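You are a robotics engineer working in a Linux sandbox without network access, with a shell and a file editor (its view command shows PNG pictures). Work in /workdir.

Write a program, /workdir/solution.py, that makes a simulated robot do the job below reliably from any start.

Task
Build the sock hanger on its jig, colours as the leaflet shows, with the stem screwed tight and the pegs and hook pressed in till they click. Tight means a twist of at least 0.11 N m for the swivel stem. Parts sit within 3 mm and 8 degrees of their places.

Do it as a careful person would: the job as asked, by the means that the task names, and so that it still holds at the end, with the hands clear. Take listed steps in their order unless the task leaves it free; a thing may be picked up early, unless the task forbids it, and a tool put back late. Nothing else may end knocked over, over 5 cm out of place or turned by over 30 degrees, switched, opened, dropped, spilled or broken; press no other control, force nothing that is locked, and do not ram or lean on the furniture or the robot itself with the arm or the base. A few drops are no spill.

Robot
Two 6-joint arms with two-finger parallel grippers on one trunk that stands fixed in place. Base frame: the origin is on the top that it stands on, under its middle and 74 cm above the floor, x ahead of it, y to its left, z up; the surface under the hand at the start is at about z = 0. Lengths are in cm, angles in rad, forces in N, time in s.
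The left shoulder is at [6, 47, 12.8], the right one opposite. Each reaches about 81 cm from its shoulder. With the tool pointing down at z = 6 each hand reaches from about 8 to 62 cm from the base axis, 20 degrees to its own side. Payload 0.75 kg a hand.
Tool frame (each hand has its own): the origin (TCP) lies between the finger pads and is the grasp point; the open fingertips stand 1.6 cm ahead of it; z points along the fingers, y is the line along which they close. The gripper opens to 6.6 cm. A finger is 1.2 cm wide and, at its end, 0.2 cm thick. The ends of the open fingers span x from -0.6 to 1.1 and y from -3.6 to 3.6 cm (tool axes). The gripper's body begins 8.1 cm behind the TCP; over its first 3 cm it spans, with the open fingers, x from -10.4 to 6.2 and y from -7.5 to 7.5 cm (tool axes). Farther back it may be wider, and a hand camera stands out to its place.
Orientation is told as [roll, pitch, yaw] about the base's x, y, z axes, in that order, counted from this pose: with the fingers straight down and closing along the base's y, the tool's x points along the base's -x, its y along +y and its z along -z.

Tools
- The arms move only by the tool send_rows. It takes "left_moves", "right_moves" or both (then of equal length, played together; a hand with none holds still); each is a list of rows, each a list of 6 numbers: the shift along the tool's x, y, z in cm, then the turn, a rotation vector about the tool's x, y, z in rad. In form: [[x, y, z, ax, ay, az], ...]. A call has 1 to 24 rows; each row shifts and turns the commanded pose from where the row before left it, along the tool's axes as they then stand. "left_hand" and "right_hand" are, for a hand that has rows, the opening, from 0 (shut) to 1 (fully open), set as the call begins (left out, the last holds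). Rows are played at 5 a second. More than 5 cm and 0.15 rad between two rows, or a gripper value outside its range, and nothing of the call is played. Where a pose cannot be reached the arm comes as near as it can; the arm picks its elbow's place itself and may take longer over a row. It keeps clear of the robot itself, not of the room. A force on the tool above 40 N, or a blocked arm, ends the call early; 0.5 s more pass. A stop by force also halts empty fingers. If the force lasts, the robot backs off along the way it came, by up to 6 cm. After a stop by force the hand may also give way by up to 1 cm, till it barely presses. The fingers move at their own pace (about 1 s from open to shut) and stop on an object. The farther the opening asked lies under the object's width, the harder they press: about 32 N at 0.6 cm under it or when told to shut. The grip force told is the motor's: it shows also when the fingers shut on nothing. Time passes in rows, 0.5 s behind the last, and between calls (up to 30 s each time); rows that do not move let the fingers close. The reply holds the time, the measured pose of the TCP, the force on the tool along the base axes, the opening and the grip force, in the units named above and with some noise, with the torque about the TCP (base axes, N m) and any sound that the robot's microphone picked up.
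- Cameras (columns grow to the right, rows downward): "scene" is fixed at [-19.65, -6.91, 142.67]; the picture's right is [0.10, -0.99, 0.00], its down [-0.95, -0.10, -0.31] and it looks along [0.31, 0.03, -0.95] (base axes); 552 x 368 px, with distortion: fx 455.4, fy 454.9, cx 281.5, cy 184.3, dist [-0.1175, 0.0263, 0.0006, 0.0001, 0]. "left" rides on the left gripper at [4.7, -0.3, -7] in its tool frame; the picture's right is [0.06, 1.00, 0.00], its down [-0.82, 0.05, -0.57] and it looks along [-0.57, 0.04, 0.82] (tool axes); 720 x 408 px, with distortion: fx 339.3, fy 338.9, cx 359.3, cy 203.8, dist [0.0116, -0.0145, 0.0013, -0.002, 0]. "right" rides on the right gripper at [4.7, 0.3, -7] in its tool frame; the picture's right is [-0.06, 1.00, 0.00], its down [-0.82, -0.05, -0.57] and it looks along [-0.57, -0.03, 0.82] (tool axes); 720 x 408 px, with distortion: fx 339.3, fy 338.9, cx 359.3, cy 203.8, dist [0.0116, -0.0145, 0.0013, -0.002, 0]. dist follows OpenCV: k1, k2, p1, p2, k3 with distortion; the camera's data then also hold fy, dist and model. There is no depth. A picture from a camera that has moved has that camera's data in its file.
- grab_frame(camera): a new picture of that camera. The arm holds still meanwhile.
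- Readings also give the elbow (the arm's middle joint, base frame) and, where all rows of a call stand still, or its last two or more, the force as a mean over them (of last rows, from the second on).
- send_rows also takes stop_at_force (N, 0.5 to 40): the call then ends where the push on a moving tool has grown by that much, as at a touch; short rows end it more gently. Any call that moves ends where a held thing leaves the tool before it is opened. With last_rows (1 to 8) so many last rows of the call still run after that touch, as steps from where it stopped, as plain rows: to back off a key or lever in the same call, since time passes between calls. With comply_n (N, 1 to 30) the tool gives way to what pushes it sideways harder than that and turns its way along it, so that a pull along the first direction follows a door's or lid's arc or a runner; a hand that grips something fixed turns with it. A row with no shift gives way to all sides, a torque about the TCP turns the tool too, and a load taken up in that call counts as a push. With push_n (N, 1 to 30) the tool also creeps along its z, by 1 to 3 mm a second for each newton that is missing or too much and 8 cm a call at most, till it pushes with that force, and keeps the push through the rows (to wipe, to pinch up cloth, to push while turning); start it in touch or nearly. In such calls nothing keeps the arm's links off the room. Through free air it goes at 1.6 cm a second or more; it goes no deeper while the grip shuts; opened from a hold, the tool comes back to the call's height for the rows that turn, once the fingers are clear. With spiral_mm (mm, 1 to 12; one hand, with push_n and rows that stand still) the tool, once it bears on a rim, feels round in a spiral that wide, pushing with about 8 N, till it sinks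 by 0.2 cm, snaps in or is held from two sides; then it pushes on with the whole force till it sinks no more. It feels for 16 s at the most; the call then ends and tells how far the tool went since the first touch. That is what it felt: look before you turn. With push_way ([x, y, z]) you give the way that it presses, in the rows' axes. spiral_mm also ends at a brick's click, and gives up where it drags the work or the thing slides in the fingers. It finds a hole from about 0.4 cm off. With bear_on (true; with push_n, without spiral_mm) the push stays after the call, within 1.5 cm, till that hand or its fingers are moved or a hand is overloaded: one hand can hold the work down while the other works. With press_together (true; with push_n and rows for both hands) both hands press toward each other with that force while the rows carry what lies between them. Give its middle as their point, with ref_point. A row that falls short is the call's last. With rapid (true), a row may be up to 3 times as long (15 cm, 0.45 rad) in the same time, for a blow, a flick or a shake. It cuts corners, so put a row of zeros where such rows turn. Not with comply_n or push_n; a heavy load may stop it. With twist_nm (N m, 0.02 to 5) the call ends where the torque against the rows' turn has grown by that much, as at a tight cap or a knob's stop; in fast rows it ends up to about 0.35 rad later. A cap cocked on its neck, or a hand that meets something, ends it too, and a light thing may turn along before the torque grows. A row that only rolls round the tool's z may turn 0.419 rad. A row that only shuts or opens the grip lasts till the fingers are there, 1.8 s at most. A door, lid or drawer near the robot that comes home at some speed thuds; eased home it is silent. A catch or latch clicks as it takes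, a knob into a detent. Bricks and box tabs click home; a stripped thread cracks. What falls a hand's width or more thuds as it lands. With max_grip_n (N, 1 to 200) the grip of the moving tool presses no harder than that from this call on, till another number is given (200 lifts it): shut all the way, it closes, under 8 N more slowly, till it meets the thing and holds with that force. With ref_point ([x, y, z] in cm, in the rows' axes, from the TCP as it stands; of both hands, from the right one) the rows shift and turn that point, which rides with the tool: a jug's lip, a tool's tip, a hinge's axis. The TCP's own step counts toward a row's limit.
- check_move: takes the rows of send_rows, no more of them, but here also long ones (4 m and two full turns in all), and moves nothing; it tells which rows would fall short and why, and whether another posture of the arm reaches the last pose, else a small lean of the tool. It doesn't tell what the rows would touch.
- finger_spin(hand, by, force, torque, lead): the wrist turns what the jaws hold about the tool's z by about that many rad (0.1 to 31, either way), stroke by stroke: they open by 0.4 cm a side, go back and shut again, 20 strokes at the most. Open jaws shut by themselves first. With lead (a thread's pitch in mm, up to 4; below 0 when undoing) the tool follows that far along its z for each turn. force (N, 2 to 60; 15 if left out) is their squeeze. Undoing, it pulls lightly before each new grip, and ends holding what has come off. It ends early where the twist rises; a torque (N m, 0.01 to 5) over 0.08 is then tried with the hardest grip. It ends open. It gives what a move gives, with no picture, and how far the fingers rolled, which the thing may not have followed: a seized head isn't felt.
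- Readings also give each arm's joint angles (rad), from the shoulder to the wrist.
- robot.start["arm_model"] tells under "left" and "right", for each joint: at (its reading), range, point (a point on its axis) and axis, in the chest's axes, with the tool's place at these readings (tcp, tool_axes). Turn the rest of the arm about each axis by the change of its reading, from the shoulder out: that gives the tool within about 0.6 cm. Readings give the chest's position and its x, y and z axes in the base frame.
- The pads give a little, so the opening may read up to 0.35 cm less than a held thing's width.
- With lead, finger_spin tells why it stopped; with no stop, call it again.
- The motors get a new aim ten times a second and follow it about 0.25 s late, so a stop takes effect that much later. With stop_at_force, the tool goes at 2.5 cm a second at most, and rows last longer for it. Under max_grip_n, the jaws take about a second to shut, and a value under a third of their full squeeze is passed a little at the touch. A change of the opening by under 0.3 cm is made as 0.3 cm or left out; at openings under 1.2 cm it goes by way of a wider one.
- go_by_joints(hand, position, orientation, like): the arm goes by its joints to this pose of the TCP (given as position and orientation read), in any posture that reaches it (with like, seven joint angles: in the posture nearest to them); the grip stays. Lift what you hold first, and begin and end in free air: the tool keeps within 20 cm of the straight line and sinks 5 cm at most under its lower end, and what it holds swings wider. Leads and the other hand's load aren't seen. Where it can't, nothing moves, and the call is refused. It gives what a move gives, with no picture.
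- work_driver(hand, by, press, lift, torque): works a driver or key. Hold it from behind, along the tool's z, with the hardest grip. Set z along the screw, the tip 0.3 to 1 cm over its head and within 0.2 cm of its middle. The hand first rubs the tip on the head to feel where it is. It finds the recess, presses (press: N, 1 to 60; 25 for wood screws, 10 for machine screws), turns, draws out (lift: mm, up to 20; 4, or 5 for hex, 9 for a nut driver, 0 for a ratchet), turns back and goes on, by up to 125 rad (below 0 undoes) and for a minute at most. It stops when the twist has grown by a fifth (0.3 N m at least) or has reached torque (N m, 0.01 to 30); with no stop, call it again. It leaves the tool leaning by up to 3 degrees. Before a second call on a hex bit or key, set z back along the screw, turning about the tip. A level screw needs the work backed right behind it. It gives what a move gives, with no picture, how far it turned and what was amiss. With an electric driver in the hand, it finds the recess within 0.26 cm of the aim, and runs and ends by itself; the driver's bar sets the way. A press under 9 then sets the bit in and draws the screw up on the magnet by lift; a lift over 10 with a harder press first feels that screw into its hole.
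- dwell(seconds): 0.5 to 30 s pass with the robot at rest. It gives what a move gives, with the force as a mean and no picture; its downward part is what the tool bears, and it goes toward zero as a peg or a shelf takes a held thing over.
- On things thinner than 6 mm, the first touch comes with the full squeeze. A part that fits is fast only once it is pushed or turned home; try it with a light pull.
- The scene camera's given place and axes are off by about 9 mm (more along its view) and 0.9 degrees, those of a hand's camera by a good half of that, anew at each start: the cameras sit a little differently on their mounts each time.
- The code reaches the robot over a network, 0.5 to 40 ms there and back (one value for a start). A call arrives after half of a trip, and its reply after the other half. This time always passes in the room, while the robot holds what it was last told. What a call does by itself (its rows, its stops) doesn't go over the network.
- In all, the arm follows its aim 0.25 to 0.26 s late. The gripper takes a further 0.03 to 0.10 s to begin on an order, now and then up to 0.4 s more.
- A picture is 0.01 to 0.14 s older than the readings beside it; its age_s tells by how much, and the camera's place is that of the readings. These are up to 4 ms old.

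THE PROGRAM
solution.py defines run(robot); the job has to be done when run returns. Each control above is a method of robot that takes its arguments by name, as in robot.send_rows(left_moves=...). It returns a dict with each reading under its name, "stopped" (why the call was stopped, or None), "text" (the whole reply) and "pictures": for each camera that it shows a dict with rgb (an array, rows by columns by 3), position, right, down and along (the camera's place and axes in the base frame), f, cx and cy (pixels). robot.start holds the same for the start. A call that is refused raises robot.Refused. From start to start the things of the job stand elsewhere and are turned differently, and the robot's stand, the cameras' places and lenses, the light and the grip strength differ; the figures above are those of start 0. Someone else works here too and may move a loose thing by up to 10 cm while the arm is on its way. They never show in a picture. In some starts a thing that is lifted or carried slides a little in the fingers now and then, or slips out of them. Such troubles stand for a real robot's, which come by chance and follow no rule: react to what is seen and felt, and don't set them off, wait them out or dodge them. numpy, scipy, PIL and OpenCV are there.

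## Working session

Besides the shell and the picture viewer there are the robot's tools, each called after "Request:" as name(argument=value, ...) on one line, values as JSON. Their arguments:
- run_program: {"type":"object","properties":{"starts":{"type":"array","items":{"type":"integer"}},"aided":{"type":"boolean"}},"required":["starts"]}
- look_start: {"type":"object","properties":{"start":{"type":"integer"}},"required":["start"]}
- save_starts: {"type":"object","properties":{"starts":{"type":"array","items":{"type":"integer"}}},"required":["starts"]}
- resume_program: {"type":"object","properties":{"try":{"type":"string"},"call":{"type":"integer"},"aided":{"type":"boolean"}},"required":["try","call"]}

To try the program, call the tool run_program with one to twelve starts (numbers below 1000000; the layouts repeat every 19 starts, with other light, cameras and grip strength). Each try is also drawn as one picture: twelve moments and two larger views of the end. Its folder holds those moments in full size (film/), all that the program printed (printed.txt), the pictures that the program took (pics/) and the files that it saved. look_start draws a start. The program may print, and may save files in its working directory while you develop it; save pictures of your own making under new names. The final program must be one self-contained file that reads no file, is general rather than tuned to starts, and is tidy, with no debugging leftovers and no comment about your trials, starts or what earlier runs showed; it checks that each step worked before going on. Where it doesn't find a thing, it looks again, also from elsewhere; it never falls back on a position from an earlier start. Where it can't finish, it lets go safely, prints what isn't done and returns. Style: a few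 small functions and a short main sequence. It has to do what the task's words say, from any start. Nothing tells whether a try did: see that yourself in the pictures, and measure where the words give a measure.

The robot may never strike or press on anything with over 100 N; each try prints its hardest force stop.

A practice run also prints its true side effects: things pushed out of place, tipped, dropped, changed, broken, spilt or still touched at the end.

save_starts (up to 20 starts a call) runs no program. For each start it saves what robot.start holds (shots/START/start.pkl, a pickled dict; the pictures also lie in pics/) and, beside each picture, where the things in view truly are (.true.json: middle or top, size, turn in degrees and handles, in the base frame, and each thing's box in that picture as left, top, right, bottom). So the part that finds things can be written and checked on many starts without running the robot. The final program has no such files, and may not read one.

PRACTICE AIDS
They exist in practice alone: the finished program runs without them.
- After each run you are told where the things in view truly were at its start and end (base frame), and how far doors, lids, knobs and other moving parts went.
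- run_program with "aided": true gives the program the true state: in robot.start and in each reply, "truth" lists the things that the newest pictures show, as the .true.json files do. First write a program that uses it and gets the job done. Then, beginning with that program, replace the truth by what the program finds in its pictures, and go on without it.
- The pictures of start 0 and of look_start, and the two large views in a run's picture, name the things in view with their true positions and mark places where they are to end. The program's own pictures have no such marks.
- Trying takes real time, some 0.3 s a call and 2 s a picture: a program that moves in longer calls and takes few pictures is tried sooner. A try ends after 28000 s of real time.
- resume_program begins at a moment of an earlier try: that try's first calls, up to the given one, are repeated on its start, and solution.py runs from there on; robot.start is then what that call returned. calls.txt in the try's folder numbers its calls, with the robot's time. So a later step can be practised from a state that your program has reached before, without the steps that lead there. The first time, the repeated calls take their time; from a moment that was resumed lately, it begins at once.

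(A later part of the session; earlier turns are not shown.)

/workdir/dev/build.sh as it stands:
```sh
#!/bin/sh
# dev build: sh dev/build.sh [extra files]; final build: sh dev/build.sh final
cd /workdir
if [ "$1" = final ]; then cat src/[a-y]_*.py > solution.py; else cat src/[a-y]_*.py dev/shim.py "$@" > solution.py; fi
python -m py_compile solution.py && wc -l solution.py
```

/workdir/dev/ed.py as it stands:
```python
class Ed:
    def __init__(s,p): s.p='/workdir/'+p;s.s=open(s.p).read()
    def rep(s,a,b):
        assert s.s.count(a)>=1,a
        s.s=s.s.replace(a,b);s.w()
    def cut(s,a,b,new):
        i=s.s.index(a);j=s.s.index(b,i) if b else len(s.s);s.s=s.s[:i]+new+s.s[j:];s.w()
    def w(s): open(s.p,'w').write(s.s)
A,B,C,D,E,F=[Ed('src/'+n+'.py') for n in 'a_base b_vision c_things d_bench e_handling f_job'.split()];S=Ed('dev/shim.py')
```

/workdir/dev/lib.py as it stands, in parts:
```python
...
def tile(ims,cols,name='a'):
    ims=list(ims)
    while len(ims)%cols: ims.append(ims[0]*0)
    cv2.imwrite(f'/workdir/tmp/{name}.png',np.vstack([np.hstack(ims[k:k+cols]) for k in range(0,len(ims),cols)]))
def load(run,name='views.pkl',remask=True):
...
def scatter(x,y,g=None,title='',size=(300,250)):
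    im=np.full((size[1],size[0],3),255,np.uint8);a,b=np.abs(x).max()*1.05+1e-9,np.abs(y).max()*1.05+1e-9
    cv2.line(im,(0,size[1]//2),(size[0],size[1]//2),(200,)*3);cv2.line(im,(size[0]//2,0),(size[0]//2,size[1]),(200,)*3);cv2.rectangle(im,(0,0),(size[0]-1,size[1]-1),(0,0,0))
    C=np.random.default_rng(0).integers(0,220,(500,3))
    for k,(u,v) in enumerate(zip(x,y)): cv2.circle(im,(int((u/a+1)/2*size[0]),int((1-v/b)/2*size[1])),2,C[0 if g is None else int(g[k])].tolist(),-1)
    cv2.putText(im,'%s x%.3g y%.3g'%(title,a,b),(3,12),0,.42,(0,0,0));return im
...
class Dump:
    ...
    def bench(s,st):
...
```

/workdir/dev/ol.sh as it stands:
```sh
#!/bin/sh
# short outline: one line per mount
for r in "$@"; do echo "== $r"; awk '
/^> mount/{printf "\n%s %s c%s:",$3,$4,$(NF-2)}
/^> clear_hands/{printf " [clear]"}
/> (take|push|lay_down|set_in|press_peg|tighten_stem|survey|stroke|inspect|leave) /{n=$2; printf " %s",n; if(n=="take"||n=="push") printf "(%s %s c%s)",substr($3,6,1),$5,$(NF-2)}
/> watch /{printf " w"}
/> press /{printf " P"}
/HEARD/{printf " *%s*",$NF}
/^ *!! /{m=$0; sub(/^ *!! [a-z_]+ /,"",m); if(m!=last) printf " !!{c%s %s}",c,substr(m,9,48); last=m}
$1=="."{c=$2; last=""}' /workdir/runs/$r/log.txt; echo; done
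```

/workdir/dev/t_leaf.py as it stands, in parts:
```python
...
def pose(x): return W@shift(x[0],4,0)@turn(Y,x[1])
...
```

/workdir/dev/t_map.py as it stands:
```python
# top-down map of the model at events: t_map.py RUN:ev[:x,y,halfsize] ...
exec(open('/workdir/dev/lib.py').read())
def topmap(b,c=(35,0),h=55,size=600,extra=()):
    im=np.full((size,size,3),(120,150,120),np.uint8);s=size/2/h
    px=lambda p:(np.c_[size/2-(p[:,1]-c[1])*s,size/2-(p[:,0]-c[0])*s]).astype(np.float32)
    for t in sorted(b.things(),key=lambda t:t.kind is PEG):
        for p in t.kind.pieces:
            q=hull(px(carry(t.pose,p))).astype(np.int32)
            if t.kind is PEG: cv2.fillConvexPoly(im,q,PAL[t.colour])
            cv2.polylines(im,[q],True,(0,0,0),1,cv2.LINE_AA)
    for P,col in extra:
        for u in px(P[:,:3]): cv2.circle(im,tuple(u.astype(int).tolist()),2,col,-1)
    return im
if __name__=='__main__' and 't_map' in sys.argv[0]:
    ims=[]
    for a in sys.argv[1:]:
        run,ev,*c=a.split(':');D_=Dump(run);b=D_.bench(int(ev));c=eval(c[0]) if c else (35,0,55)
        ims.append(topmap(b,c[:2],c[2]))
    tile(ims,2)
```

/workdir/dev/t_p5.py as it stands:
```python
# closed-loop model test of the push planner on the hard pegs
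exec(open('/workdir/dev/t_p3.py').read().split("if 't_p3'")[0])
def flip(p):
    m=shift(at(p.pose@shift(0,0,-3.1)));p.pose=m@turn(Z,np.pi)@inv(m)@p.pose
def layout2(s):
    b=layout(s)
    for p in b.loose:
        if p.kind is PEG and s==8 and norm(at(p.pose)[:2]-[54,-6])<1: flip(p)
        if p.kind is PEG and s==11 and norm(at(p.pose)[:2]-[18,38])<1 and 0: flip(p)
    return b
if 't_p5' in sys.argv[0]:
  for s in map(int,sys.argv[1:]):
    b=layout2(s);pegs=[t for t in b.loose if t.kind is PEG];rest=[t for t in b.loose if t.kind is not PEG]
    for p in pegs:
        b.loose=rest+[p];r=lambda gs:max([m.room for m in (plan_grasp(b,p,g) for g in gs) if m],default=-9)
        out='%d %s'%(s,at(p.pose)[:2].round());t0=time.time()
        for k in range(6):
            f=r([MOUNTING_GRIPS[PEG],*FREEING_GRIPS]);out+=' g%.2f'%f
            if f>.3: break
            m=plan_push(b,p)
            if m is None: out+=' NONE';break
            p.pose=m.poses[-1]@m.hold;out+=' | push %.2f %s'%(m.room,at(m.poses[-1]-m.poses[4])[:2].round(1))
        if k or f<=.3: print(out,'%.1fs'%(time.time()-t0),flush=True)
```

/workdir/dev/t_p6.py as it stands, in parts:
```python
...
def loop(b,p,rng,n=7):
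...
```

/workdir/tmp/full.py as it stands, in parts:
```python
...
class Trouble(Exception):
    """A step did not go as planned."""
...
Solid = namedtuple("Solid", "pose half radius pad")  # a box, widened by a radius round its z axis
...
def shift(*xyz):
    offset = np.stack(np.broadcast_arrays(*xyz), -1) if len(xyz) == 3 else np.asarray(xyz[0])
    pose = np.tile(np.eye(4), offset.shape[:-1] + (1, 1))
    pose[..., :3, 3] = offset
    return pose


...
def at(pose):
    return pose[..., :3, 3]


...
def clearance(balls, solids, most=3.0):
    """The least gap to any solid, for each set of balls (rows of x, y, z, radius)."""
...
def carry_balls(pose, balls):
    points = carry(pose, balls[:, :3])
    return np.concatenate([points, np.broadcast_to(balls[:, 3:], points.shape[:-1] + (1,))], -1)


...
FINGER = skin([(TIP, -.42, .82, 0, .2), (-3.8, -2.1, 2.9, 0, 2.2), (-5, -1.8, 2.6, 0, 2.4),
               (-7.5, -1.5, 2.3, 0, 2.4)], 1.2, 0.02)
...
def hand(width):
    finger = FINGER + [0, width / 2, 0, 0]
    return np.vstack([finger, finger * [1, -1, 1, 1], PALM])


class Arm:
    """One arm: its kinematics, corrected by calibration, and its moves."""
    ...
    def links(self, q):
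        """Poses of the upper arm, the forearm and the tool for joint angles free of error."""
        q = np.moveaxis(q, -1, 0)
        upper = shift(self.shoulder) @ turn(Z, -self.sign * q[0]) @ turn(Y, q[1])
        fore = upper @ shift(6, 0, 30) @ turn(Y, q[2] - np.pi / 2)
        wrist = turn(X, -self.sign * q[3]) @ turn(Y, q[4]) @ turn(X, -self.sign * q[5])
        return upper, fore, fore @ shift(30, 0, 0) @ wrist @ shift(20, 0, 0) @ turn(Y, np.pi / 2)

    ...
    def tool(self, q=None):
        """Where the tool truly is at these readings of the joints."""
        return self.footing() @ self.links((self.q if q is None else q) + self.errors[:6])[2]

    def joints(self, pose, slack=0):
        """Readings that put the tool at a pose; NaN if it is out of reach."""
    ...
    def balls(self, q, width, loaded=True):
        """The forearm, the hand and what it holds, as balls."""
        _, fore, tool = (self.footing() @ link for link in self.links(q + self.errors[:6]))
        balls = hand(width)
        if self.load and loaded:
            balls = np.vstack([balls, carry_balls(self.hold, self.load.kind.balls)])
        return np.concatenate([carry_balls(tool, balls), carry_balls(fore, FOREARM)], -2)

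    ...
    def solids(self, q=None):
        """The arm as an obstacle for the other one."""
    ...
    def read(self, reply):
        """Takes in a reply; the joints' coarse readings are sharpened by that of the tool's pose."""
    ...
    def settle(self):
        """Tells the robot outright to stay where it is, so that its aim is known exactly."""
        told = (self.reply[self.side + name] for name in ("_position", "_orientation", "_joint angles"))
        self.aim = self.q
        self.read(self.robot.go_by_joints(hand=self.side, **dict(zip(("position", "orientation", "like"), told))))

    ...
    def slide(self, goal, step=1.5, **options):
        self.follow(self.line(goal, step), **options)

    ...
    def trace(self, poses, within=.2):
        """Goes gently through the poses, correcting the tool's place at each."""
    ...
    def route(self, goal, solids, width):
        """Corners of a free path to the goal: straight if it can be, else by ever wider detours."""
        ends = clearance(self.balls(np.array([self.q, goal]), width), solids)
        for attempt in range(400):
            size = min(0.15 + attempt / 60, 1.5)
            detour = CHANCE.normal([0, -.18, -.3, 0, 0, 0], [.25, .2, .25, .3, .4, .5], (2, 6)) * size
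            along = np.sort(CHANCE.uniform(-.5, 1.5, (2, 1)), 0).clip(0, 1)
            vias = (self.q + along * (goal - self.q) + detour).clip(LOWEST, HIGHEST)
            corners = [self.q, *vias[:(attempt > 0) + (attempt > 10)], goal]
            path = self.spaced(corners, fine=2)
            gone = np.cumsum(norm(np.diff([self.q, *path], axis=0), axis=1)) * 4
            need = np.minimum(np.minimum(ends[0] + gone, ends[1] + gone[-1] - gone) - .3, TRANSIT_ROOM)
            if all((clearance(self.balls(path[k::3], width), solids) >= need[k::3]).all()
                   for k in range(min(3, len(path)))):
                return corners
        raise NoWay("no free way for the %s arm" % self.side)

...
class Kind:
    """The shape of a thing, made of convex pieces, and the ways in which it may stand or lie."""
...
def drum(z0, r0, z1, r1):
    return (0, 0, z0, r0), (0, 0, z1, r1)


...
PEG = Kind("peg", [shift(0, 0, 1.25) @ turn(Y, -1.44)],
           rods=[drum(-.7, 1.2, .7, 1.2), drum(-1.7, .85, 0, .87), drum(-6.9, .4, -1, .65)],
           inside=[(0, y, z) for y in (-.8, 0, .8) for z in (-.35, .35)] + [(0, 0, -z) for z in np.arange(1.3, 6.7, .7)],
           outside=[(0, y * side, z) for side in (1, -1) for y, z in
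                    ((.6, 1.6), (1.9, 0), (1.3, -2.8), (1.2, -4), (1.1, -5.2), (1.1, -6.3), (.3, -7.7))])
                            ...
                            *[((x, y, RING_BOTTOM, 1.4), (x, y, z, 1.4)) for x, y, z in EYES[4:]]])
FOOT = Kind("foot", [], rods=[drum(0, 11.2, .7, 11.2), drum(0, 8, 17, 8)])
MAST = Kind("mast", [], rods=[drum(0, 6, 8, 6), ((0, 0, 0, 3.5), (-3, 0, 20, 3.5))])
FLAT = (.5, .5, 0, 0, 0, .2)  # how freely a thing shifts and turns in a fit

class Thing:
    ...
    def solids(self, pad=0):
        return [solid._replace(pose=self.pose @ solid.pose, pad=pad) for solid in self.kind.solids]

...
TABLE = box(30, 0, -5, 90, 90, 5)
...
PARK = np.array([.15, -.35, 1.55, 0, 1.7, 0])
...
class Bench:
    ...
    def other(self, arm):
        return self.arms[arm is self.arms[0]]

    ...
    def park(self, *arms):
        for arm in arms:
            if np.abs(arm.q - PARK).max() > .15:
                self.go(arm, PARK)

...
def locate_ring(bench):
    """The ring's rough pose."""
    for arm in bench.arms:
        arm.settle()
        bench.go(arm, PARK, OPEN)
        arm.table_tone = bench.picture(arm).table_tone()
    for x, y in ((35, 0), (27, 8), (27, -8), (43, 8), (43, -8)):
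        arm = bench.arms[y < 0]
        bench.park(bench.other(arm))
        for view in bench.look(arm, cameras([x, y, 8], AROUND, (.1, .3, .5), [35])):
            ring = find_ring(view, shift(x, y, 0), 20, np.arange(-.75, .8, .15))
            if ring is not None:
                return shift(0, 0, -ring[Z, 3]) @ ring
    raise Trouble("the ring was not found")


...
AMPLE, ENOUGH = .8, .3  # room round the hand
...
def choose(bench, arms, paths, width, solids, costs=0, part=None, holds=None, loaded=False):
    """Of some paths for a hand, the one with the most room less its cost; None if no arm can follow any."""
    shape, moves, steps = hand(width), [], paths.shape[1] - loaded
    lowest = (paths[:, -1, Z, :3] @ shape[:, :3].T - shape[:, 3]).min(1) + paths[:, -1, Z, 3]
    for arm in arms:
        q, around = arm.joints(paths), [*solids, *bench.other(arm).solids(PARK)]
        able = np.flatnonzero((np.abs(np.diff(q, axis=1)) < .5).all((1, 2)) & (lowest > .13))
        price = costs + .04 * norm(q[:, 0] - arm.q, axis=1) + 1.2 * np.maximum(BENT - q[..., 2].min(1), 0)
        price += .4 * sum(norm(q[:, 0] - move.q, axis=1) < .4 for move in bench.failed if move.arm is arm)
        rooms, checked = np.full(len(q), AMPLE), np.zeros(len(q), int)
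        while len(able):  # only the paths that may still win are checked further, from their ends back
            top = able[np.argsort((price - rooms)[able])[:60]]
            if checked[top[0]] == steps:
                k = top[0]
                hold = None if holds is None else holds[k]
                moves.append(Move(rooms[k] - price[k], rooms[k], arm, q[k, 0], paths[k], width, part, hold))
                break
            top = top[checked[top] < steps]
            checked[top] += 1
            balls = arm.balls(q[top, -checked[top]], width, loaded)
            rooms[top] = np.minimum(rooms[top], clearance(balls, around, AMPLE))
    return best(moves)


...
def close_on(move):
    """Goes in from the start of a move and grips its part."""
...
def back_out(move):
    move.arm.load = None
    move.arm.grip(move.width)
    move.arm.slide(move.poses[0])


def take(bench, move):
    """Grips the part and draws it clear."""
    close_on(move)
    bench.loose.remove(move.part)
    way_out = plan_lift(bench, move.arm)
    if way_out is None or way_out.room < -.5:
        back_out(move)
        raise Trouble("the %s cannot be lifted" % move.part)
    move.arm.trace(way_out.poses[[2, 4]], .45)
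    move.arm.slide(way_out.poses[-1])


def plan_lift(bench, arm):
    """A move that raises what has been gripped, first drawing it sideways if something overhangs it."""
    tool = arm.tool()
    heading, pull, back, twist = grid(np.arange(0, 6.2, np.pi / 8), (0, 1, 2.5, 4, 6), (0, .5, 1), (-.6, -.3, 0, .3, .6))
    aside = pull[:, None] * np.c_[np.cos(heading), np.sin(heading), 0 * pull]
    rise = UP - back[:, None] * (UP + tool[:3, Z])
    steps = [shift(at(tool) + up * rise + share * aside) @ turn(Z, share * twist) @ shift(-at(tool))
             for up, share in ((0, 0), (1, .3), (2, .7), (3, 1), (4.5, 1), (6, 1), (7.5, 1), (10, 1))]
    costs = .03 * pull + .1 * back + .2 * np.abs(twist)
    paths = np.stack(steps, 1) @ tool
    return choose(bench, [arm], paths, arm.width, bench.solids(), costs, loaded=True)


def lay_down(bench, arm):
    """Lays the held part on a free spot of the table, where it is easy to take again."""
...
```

```bash
cd /workdir; cat > tmp/t.py <<'E'
exec(open('/workdir/dev/lib.py').read())
R=pickle.load(open('/workdir/tmp/probe.pkl','rb'))
B=np.array([carry_balls(T,hand(w)) for w,T in R]);az=np.array([np.arctan2(T[1,3]-47,T[0,3]-6) for w,T in R])
for r in (10.5,11,11.5,12):
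  for h in (7,8,9,10):
    S=[Solid(shift(6,47,h/2),(0,0,h/2),r,0),Solid(shift(6,47,10),(0,0,10),7,0)]
    c=clearance(B,S,5);print(r,h,np.percentile(c,[2,10,50,90,98,100]).round(2))
S=[Solid(shift(6,47,4),(0,0,4),11.5,0),Solid(shift(6,47,10),(0,0,10),7,0)];c=clearance(B,S,5)
n=len(FINGER)*2;cf=clearance(B[:,:n],S,5);cp=clearance(B[:,n:],S,5)
tile([scatter(az+.7,c,cf<cp,'az'),scatter(np.array([T[2,3] for w,T in R])-8,c,cf<cp,'z')],2)
for k in np.argsort(-c)[:12]: print(R[k][0],at(R[k][1]),R[k][1][:3,2],R[k][1][:3,0],'%.2f %.2f'%(cf[k],cp[k]))
E
OMP_NUM_THREADS=1 python tmp/t.py
```

```text
10.5 7 [-4.12 -1.31  0.38  1.18  1.53  1.9 ]
10.5 8 [-4.12 -1.31  0.2   1.    1.33  1.57]
10.5 9 [-4.12 -1.31  0.    0.86  1.17  1.52]
10.5 10 [-4.12 -1.47 -0.19  0.74  1.11  1.52]
11 7 [-4.12 -1.34  0.05  0.81  1.23  1.57]
11 8 [-4.12 -1.34 -0.07  0.58  0.87  1.07]
11 9 [-4.12 -1.34 -0.3   0.44  0.8   1.02]
11 10 [-4.12 -1.55 -0.51  0.3   0.66  1.02]
11.5 7 [-4.12 -1.4  -0.28  0.42  0.86  1.48]
11.5 8 [-4.12 -1.41 -0.41  0.19  0.51  0.66]
11.5 9 [-4.12 -1.5  -0.57  0.05  0.32  0.56]
11.5 10 [-4.12 -1.68 -0.85 -0.07  0.22  0.52]
12 7 [-4.12 -1.76 -0.62  0.07  0.63  1.25]
12 8 [-4.12 -1.77 -0.76 -0.17  0.19  0.66]
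12 9 [-4.12 -1.86 -0.91 -0.37 -0.14  0.06]
12 10 [-4.12 -1.95 -1.18 -0.5  -0.2   0.02]
3.31 [23.88 42.66  4.  ] [ 0.37  0.33 -0.87] [0.43 0.77 0.47] 1.26 0.66
0.0 [11.25 31.99  2.2 ] [ 0.04 -0.09 -0.99] [-0.56  0.82 -0.1 ] 0.70 0.61
3.31 [16.8  46.77 11.  ] [-0.55 -0.2  -0.81] [-0.45  0.89  0.09] 0.57 2.11
3.31 [18.34 39.01  4.  ] [ 0.08  0.57 -0.81] [-0.5  -0.68 -0.53] 0.57 2.27
3.31 [18.69 37.09  2.2 ] [-0.06  0.03 -1.  ] [ 0.81  0.58 -0.03] 0.56 1.83
3.31 [19.26 37.87  4.  ] [-0.09  0.01 -1.  ] [-0.08 -1.   -0.01] 0.54 2.66
0.0 [ 9.51 30.98  2.2 ] [ 0.13 -0.09 -0.99] [ 0.02  1.   -0.09] 1.29 0.52
0.0 [18.38 37.51  2.2 ] [ 0.23  0.13 -0.96] [0.97 0.05 0.24] 0.65 0.51
0.0 [13.86 33.76  4.  ] [ 0.56  0.21 -0.8 ] [-0.45  0.89 -0.08] 0.63 0.50
3.31 [19.26 39.58  4.  ] [-0.05  0.36 -0.93] [0.78 0.59 0.19] 0.50 2.48
0.0 [17.34 35.57  2.2 ] [ 0.1  -0.03 -0.99] [-0.52 -0.86 -0.02] 1.32 0.49
3.31 [17.36 37.51  7.  ] [ 0.01 -0.   -1.  ] [-0.14 -0.99  0.  ] 0.45 1.00
```

```bash
cd /workdir; cat > tmp/e.py <<'E'
exec(open('/workdir/dev/ed.py').read())
C.rep('''FOOT = Kind("foot", [], rods=[drum(0, 11.2, .7, 11.2), drum(0, 8, 17, 8)])
''','''FOOT = Kind("foot", [], rods=[drum(0, 11.2, .7, 11.2), drum(0, 8, 17, 8)])
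FOOT.solids[0] = Solid(shift(0, 0, 4.5), (0, 0, 4.5), 12, 0)  # the room that the robot keeps round it
''')
E.rep('''            balls = arm.balls(q[top, -checked[top]], width, loaded)
            rooms[top] = np.minimum(rooms[top], clearance(balls, around, AMPLE))
''','''            angles = q[top, -checked[top]]
            as_read = carry_balls(arm.links(angles + arm.sag)[2], shape)  # where the robot believes its hand to be
            rooms[top] = np.min([rooms[top], clearance(arm.balls(angles, width, loaded), around, AMPLE),
                                 clearance(as_read, feet, AMPLE)], 0)
''')
E.rep('''    for arm in arms:
        q, around = arm.joints(paths)''','''    feet = [foot.solids(.2)[0] for foot in bench.fixed if foot.kind is FOOT]
    for arm in arms:
        q, around = arm.joints(paths)''')
E
python tmp/e.py; cat dev/t_p3.py | head -30; cat > tmp/t.py <<'E'
exec(open('/workdir/dev/t_p6.py').read().split("if 't_p6'")[0])
for s in map(int,sys.argv[1:]):
    b=layout2(s);pegs=[t for t in b.loose if t.kind is PEG];rest=[t for t in b.loose if t.kind is not PEG]
    for p in pegs:
        mid=at(p.pose@shift(0,0,-3.1));r=min(norm(mid[:2]-[6,47]),norm(mid[:2]-[6,-47]))
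        if r>20: continue
        b.loose=rest+[p];b.shoved=set();t0=time.time()
        print(s,mid[:2].round(),'r %.1f'%r,loop(b,p,np.random.default_rng(0))[0],'%.0fs'%(time.time()-t0),flush=True)
E
(OMP_NUM_THREADS=1 python tmp/t.py 0 1 2 3 4 5 6 > tmp/o1 2>&1 &  OMP_NUM_THREADS=1 python tmp/t.py 7 8 9 10 11 > tmp/o2 2>&1; wait); cat tmp/o1 tmp/o2
```

```text
# per-peg feasibility by grip family, other pegs removed
exec(open('/workdir/dev/t_map.py').read())
FOOT.solids=Kind("foot", [], rods=[drum(0, 11, .6, 11), drum(0, 8, 17, 8)]).solids
def layout(s,full=True):
    b=Bench(stub(0));th,b.ring=pickle.load(open(f'/workdir/tmp/things{s}.pkl','rb'));b.loose=[Thing(KINDS[k],c,P) for k,c,P in th];b.unseen=[];b.fixed.append(Thing(JIG,None,b.ring))
    for a in b.arms: a.q=PARK
    if full:
        for x,y,_ in EYES: s_=Seat(PEG,'red',x,y);b.placed[s_]=Thing(PEG,'red',seat_pose(b,s_,HOME[PEG]))
    return b
if 't_p3' in sys.argv[0]:
  out=[]
  for s in map(int,sys.argv[1:]):
    b=layout(s);pegs=[t for t in b.loose if t.kind is PEG];rest=[t for t in b.loose if t.kind is not PEG];P=dict(b.placed)
    for p in pegs:
        b.loose=rest+[p];r=lambda gs:max([m.room for m in (plan_grasp(b,p,g) for g in gs) if m],default=-9)
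        b.placed=P
        t=r([MOUNTING_GRIPS[PEG]])
        if t>.5: out.append((s,t,*[1]*5));continue
        G0=[Grip(0,3.2,ANY_TILT,[0])]+[Grip(a,2.2,ANY_TILT,[0]) for a in (2.4,3.6,4.8)]
        f=r(G0)
        if f>.5: out.append((s,t,f,*[1]*4));continue
        f2=r([Grip(5.8,1.9,ANY_TILT,[0]),Grip(4.8,2.0,ANY_TILT,[0])])
        f3=r([Grip(a,2.6,ANY_TILT,[-15,15]) for a in (2.4,3.6,4.8)]);f4=r([Grip(a,3.2,ANY_TILT,[-30,30]) for a in (2.4,3.6,4.8)])
        b.placed={};f5=r(G0)
        out.append((s,t,f,f2,f3,f4,f5));print(s,at(p.pose)[:2].round(),np.array(out[-1][1:]),flush=True)
  out=np.array(out);print(len(out),'take',(out[:,1]>.5).sum(),'free',(out[:,2]>.5).sum())
0 [ 21. -35.] r 18.8  | free 0.49/0.49 0s
2 [19. 37.] r 16.6  | free 0.80/0.80 0s
2 [22. 43.] r 16.5  | free 0.80/0.80 0s
3 [20. 35.] r 18.8  | take 0.53/0.53 0s
5 [20. 36.] r 17.5  | take 0.80/0.80 0s
5 [ 15. -31.] r 18.7  | take 0.80/0.80 0s
5 [ 22. -41.] r 16.7  | free 0.80/0.80 0s
6 [16. 30.] r 19.5  | take 0.80/0.80 0s
6 [ 15. -33.] r 16.6  | take 0.80/0.80 0s
6 [22. 41.] r 17.3  | take 0.80/0.80 0s
7 [ 20. -41.] r 15.1  | take 0.72/0.72 0s
7 [ 13. -31.] r 17.9  | take 0.80/0.80 0s
8 [19. 38.] r 16.2  | free 0.80/0.80 0s
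9 [ 19. -34.] r 18.3  | take 0.80/0.80 0s
9 [ 25. -45.] r 18.8  | free 0.80/0.80 0s
10 [ 12. -28.] r 19.7  | take 0.80/0.80 0s
10 [18. 36.] r 15.8  | take 0.80/0.80 0s
10 [ 10. -33.] r 15.1  | take 0.61/0.61 0s
11 [20. 41.] r 15.1  | push 0.44/0.44[1.6 2.4] | free 0.80/0.80 7s
```

```bash
cd /workdir; sed -i '/^FOOT.solids=/d' dev/t_p3.py; (OMP_NUM_THREADS=1 python tmp/t.py 0 1 2 3 4 5 6 > tmp/o1 2>&1 &  OMP_NUM_THREADS=1 python tmp/t.py 7 8 9 10 11 > tmp/o2 2>&1; wait); cat tmp/o1 tmp/o2
```

```text
0 [ 21. -35.] r 18.8  | push 0.80/0.80[0.  3.3]SHOVE | free 0.80/0.80 7s
2 [19. 37.] r 16.6  | free 0.74/0.74 0s
2 [22. 43.] r 16.5  | free 0.80/0.80 0s
3 [20. 35.] r 18.8  | take 0.53/0.53 0s
5 [20. 36.] r 17.5  | take 0.48/0.48 0s
5 [ 15. -31.] r 18.7  | free 0.80/0.80 0s
5 [ 22. -41.] r 16.7  | free 0.80/0.80 0s
6 [16. 30.] r 19.5  | take 0.55/0.55 0s
6 [ 15. -33.] r 16.6  | take 0.80/0.80 0s
6 [22. 41.] r 17.3  | take 0.80/0.80 0s
7 [ 20. -41.] r 15.1  | take 0.80/0.80 0s
7 [ 13. -31.] r 17.9  | take 0.80/0.80 0s
8 [19. 38.] r 16.2  | free 0.46/0.46 0s
9 [ 19. -34.] r 18.3  | take 0.80/0.80 0s
9 [ 25. -45.] r 18.8  | free 0.80/0.80 0s
10 [ 12. -28.] r 19.7  | take 0.80/0.80 0s
10 [18. 36.] r 15.8  | take 0.80/0.80 0s
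10 [ 10. -33.] r 15.1  | take 0.34/0.34 0s
11 [20. 41.] r 15.1  | push 0.00/0.00[-2.7 -4.1] | take 0.24/0.24 9s
```

```bash
cd /workdir; cat > tmp/t2.py <<'E'
exec(open('/workdir/dev/lib.py').read())
np.set_printoptions(precision=3)
for r in sorted(glob.glob('/workdir/runs/03[46]_*')):
    d=pickle.load(open(r+'/dump.pkl','rb'));A=d['state']['arms']
    print(r[-11:],A['left']['errors'][6:12],A['right']['errors'][6:12],at(d['W']))
E
OMP_NUM_THREADS=1 python tmp/t2.py
```

```text
034_start19 [-0.015 -0.006  0.049  0.005 -0.008 -0.   ] [ 0.015  0.006  0.01  -0.001  0.007 -0.   ] [-0.279  0.26   0.   ]
034_start20 [ 0.014  0.387  0.236 -0.001 -0.     0.   ] [-0.014 -0.386 -0.105  0.     0.009  0.   ] [ 0.036 -0.086  0.   ]
034_start22 [ 0.011  0.263  0.103 -0.002 -0.012  0.   ] [-0.011 -0.263  0.063 -0.003  0.002  0.   ] [ 0.495 -0.271  0.   ]
034_start23 [ 0.002  0.076 -0.147 -0.003  0.006  0.   ] [-0.002 -0.076  0.117 -0.001 -0.007 -0.   ] [0.108 0.018 0.   ]
034_start26 [-0.016 -0.175  0.026  0.006 -0.003 -0.   ] [ 0.016  0.174 -0.008 -0.003  0.005 -0.   ] [0.197 0.326 0.   ]
034_start27 [ 0.     0.1   -0.005 -0.001  0.001  0.   ] [-0.    -0.1    0.112 -0.006 -0.003  0.   ] [ 0.047 -0.15   0.   ]
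034_start28 [-0.025  0.211 -0.169  0.     0.011 -0.   ] [ 0.025 -0.211  0.012  0.004  0.006 -0.   ] [0.315 0.456 0.   ]
034_start30 [ 0.005 -0.068  0.084  0.002 -0.003 -0.   ] [-0.004  0.068  0.052 -0.003  0.003  0.   ] [-0.225 -0.076  0.   ]
/036_start0 [-0.016 -0.06   0.135  0.006 -0.005 -0.   ] [ 0.016  0.06   0.014  0.001  0.006 -0.   ] [-0.253  0.414  0.   ]
/036_start1 [ 0.014  0.376  0.008 -0.003 -0.002  0.   ] [-0.014 -0.376 -0.134 -0.001  0.009  0.   ] [ 0.048 -0.017  0.   ]
036_start11 [ 0.005 -0.126  0.102  0.002 -0.002 -0.   ] [-0.005  0.126  0.154 -0.004  0.003  0.   ] [-0.256  0.011  0.   ]
/036_start3 [ 0.011  0.215  0.015 -0.003 -0.012  0.   ] [-0.011 -0.215  0.065 -0.004  0.003  0.   ] [ 0.51  -0.228  0.   ]
/036_start4 [ 0.003  0.105  0.199 -0.001  0.013  0.   ] [-0.002 -0.105  0.142 -0.003 -0.007 -0.   ] [0.052 0.028 0.   ]
/036_start8 [ 0.     0.188  0.145 -0.003  0.001  0.   ] [-0.    -0.188  0.061 -0.003 -0.003  0.   ] [ 0.164 -0.295  0.   ]
```

```bash
cd /workdir; cat > tmp/e.py <<'E'
exec(open('/workdir/dev/ed.py').read())
C.rep("(0, 0, 4.5), 12, 0)","(0, 0, 4.5), 11.7, 0)")
E
python tmp/e.py; (OMP_NUM_THREADS=1 python tmp/t.py 0 5 6 > tmp/o1 2>&1 &  OMP_NUM_THREADS=1 python tmp/t.py 8 10 11 > tmp/o2 2>&1; wait); cat tmp/o1 tmp/o2; sh dev/ol.sh 036_start1 036_start0; grep -n -B12 -A3 "NoWay" runs/036_start1/log.txt | cut -c1-210 | head -60
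```

```text
0 [ 21. -35.] r 18.8  | push 0.80/0.80[0.  3.3]SHOVE | free 0.80/0.80 8s
5 [20. 36.] r 17.5  | take 0.50/0.50 0s
5 [ 15. -31.] r 18.7  | free 0.80/0.80 0s
5 [ 22. -41.] r 16.7  | free 0.80/0.80 0s
6 [16. 30.] r 19.5  | take 0.71/0.71 0s
6 [ 15. -33.] r 16.6  | take 0.80/0.80 0s
6 [22. 41.] r 17.3  | take 0.80/0.80 0s
8 [19. 38.] r 16.2  | free 0.54/0.54 0s
10 [ 12. -28.] r 19.7  | take 0.80/0.80 0s
10 [18. 36.] r 15.8  | take 0.80/0.80 0s
10 [ 10. -33.] r 15.1  | take 0.61/0.61 0s
11 [20. 41.] r 15.1  | push 0.00/0.00[-2.7 -4.1] | take 0.32/0.32 5s
== 036_start1
 survey take(r 0.78 c99) lay_down push(r 0.80 c117) push(r 0.57 c135) push(r 0.61 c151) take(r 0.80 c167) !!{c173 'the right arm did not follow')} [clear] survey take(r 0.70 c222) lay_down !!{c230 o free way for the right arm')} [clear] lay_down survey take(r 0.80 c290) lay_down push(l -0.09 c308) take(l 0.80 c326) lay_down push(l 0.80 c342) take(l 0.80 c359) lay_down push(l 0.80 c376) survey take(l 0.80 c495) lay_down [clear]
== 036_start0
 survey push(r 0.46 c101) take(r 0.36 c123) lay_down push(r 0.80 c141) take(r 0.77 c161) lay_down push(r 0.80 c180) push(r 0.80 c196) take(r 0.71 c216) lay_down *one* !!{c225 'stopped in row 24 (right hand): the held thing } [clear] survey take(r 0.80 c275) lay_down [clear]
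376-  . 226 391.9 r 5 [ 21.85 -43.53   2.17] F [-0.4, 0.1, 2.0] Tz -0.02 w 2.15 0.0 q [0.2  0.82 0.03]  
377-    miss [ 0.03 -0.03  0.05]
378-  . 227 393.1 r 2 [ 21.67 -43.29   2.2 ] F [-2.2, -0.3, 13.5] Tz 0.0 w 0.82 32.5 q [0.22 0.82 0.02]  
379- > plan_lift  right call 227 ev 40
380- < plan_lift Move(right room 0.80 score 0.77 w0.82 to [ 21.67 -44.29  12.2 ] z[ 0.02  0.18 -0.98] q[ 0.02 -0.41  2.76  0.22  0.82  0.02] None) [ 0. -1. 10.] cpu 0.1
381-  . 228 394.9 r 5 [ 21.49 -43.93   4.03] F [-0.5, 1.4, -2.5] Tz -0.05 w 0.82 32.7 q [ 0.2   0.94 -0.  ]  
382-    miss [-0.18  0.06 -0.17]
383-  . 229 396.7 r 6 [ 21.59 -44.35   6.66] F [0.0, 0.6, -3.1] Tz 0.05 w 0.85 32.8 q [0.18 1.07 0.01]  
384-    miss [-0.08 -0.06 -0.04]
385-  . 230 398.2 r 5 [ 21.58 -44.37  12.09] F [0.5, -0.6, -3.2] Tz 0.06 w 0.85 33.0 q [0.15 1.31 0.07]  
386-    miss [-0.09 -0.08 -0.1 ]
387-> lay_down  right call 230 ev 41
388:!! lay_down NoWay('no free way for the right arm')
389-> clear_hands  call 230 ev 42
390-  . 231 402.6 r 2 [ 21.68 -44.36  12.23] F [-0.5, -0.6, -3.0] Tz 0.03 w 0.85 34.0 q [0.15 1.31 0.07]  
391- > lay_down  right call 231 ev 43
```

```bash
cd /workdir; cat > dev/t_r1.py <<'E'
# route test: from every logged state (take/lay_down/push/come_near starts) to PARK and to the next state
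exec(open('/workdir/dev/lib.py').read())
import os
if os.environ.get('P'): exec(open(os.environ['P']).read())
cnt=[0];sp=Arm.spaced
def spaced(s,c,fine=1):
    cnt[0]+=1;return sp(s,c,fine)
Arm.spaced=spaced
R=[];t0=time.time()
for run in sys.argv[1:]:
    D_=Dump(run);E_=[k for k,e in enumerate(D_.ev) if e['name'] in ('take','lay_down','push','come_near','press_peg')]
    for k,n in zip(E_,E_[1:]):
        b=D_.bench(k)
        for a in b.arms:
            if np.abs(a.q-PARK).max()<.2: continue
            o=b.other(a);o.q=PARK;S=[TABLE,*b.solids(),*o.solids()]
            for nm,g in (('park',PARK),('next',D_.ev[n]['state']['arms'][a.side]['q'])):
                e=clearance(a.balls(np.array([a.q,g]),a.width),S)
                if e[1]<0: continue
                cnt[0]=0
                try: a.route(g,S,a.width);ok=1
                except NoWay: ok=0
                R.append((cnt[0],ok))
                if cnt[0]>100: print(run,k,D_.ev[k]['name'],nm,at(a.tool()).round(),at(a.tool(g)).round(),e,cnt[0],ok,flush=True)
R=np.array(R);print(len(R),'fail',(R[:,1]==0).sum(),'attempts',np.percentile(R[:,0],[50,80,90,95,99]),'%.0fs'%(time.time()-t0))
E
(OMP_NUM_THREADS=1 python dev/t_r1.py 036_start0 036_start1 036_start11 036_start3 036_start4 036_start8 > tmp/o1 2>&1 &  OMP_NUM_THREADS=1 python dev/t_r1.py 034_start19 034_start26 034_start28 > tmp/o2 2>&1; wait); cat tmp/o1 tmp/o2
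```

```text
156 fail 0 attempts [ 1.    1.    2.    3.25 12.  ] 8s
333 fail 0 attempts [ 1.    2.   10.6  15.   27.72] 19s
```

```bash
cd /workdir; cat > tmp/t2.py <<'E'
exec(open('/workdir/dev/lib.py').read())
D_=Dump('036_start1');b=D_.bench(41);a=b.arms[1]
class Q(Exception):pass
def begin(bench,move): raise Q(move)
try: lay_down(b,a)
except Q as e: m=e.args[0]
S=[TABLE,*b.solids(),*b.other(a).solids()]
print(m.room,at(m.poses[0]),m.q,a.q,clearance(a.balls(np.array([a.q,m.q]),a.width),S))
for s in S:
    c=clearance(a.balls(np.array([a.q,m.q]),a.width),[s])
    if c.min()<2.5: print(at(s.pose),s.half,s.radius,c)
cnt=[0];sp=Arm.spaced
def spaced(s,c,fine=1):
    cnt[0]+=1;return sp(s,c,fine)
Arm.spaced=spaced
for _ in range(5):
    cnt[0]=0
    try: a.route(m.q,S,a.width);print(cnt)
    except NoWay: print('no')
E
OMP_NUM_THREADS=1 python tmp/t2.py; sed -n 388,400p runs/036_start1/log.txt | cut -c1-200
```

```text
0.8 [ 17.17 -24.1   12.23] [ 1.1  -0.32  2.28 -0.01  1.14 -2.02] [-0.04 -0.66  2.52  0.15  1.31  0.07] [1.15 2.34]
[ 30. -67.  50.] (90, 10, 50) 0 [3.   2.34]
[  6.  -47.    4.5] (0, 0, 4.5) 11.7 [1.15 3.  ]
[  6.  -47.    8.5] (0, 0, np.float64(8.5)) 8.0 [2.24 3.  ]
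[143]
[76]
[38]
[144]
[31]
!! lay_down NoWay('no free way for the right arm')
> clear_hands  call 230 ev 42
  . 231 402.6 r 2 [ 21.68 -44.36  12.23] F [-0.5, -0.6, -3.0] Tz 0.03 w 0.85 34.0 q [0.15 1.31 0.07]  
 > lay_down  right call 231 ev 43
   . 232 410.5 r 24 [ 40.89 -38.06  46.15] F [-0.1, -0.9, 0.6] Tz -0.03 w 0.84 33.2 q [-0.12  0.64 -0.42]  
   . 233 415.8 r 24 [ 13.94 -22.79   7.46] F [2.5, 3.4, -0.4] Tz -0.07 w 0.83 32.8 q [0.13 1.46 0.9 ]  
   . 234 419.1 r 14 [ 11.83 -22.92  12.19] F [0.7, 3.2, -0.1] Tz -0.1 w 0.83 32.6 q [-0.14  1.22 -0.1 ]  
   . 235 423.3 r 16 [ 11.96 -23.24   3.83] F [0.8, 1.1, 1.7] Tz -0.01 w 0.83 32.9 q [-0.17  0.88 -0.05]  
     miss [ 0.06 -0.07  0.09]
   . 236 424.9 r 5 [ 11.99 -22.88   2.58] F [-0.1, 1.2, 8.3] Tz -0.03 w 0.78 33.1 q [-0.17  0.82 -0.05]  
     miss [0.09 0.29 0.35]
   . 237 426.2 r 4 [ 11.96 -22.83   2.44] F [1.4, 3.2, 7.0] Tz 0.0 w 0.78 32.9 q [-0.17  0.82 -0.05]  
     miss [0.06 0.34 0.21]
```

```bash
cd /workdir; cat > tmp/e.py <<'E'
exec(open('/workdir/dev/ed.py').read())
A.rep('''        for attempt in range(400):
            size = min(0.15 + attempt / 60, 1.5)
''','''        for attempt in range(1000):
            size = .15 + attempt % 90 / 60
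''')
E.cut('def take(bench, move):','def plan_lift','''def take(bench, move):
    """Grips the part and draws it clear."""
    close_on(move)
    bench.loose.remove(move.part)
    way_out = plan_lift(bench, move.arm)
    if way_out is None or way_out.room < -.5:
        back_out(move)
        raise Trouble("the %s cannot be lifted" % move.part)
    lift(way_out)


def lift(move):
    move.arm.trace(move.poses[[2, 4]], .45)
    move.arm.slide(move.poses[-1])


''')
F.rep('''    for arm in bench.arms:
        bench.park(arm)
        arm.settle()
''','''    for arm in bench.arms:
        try:
            bench.park(arm)
        except NoWay:
            for way_out in filter(None, [plan_lift(bench, arm)]):
                lift(way_out)
            bench.park(arm)
        arm.settle()
''')
E
python tmp/e.py; sh dev/build.sh; cp -r src tmp/src_040
```

```text
1601 solution.py
```

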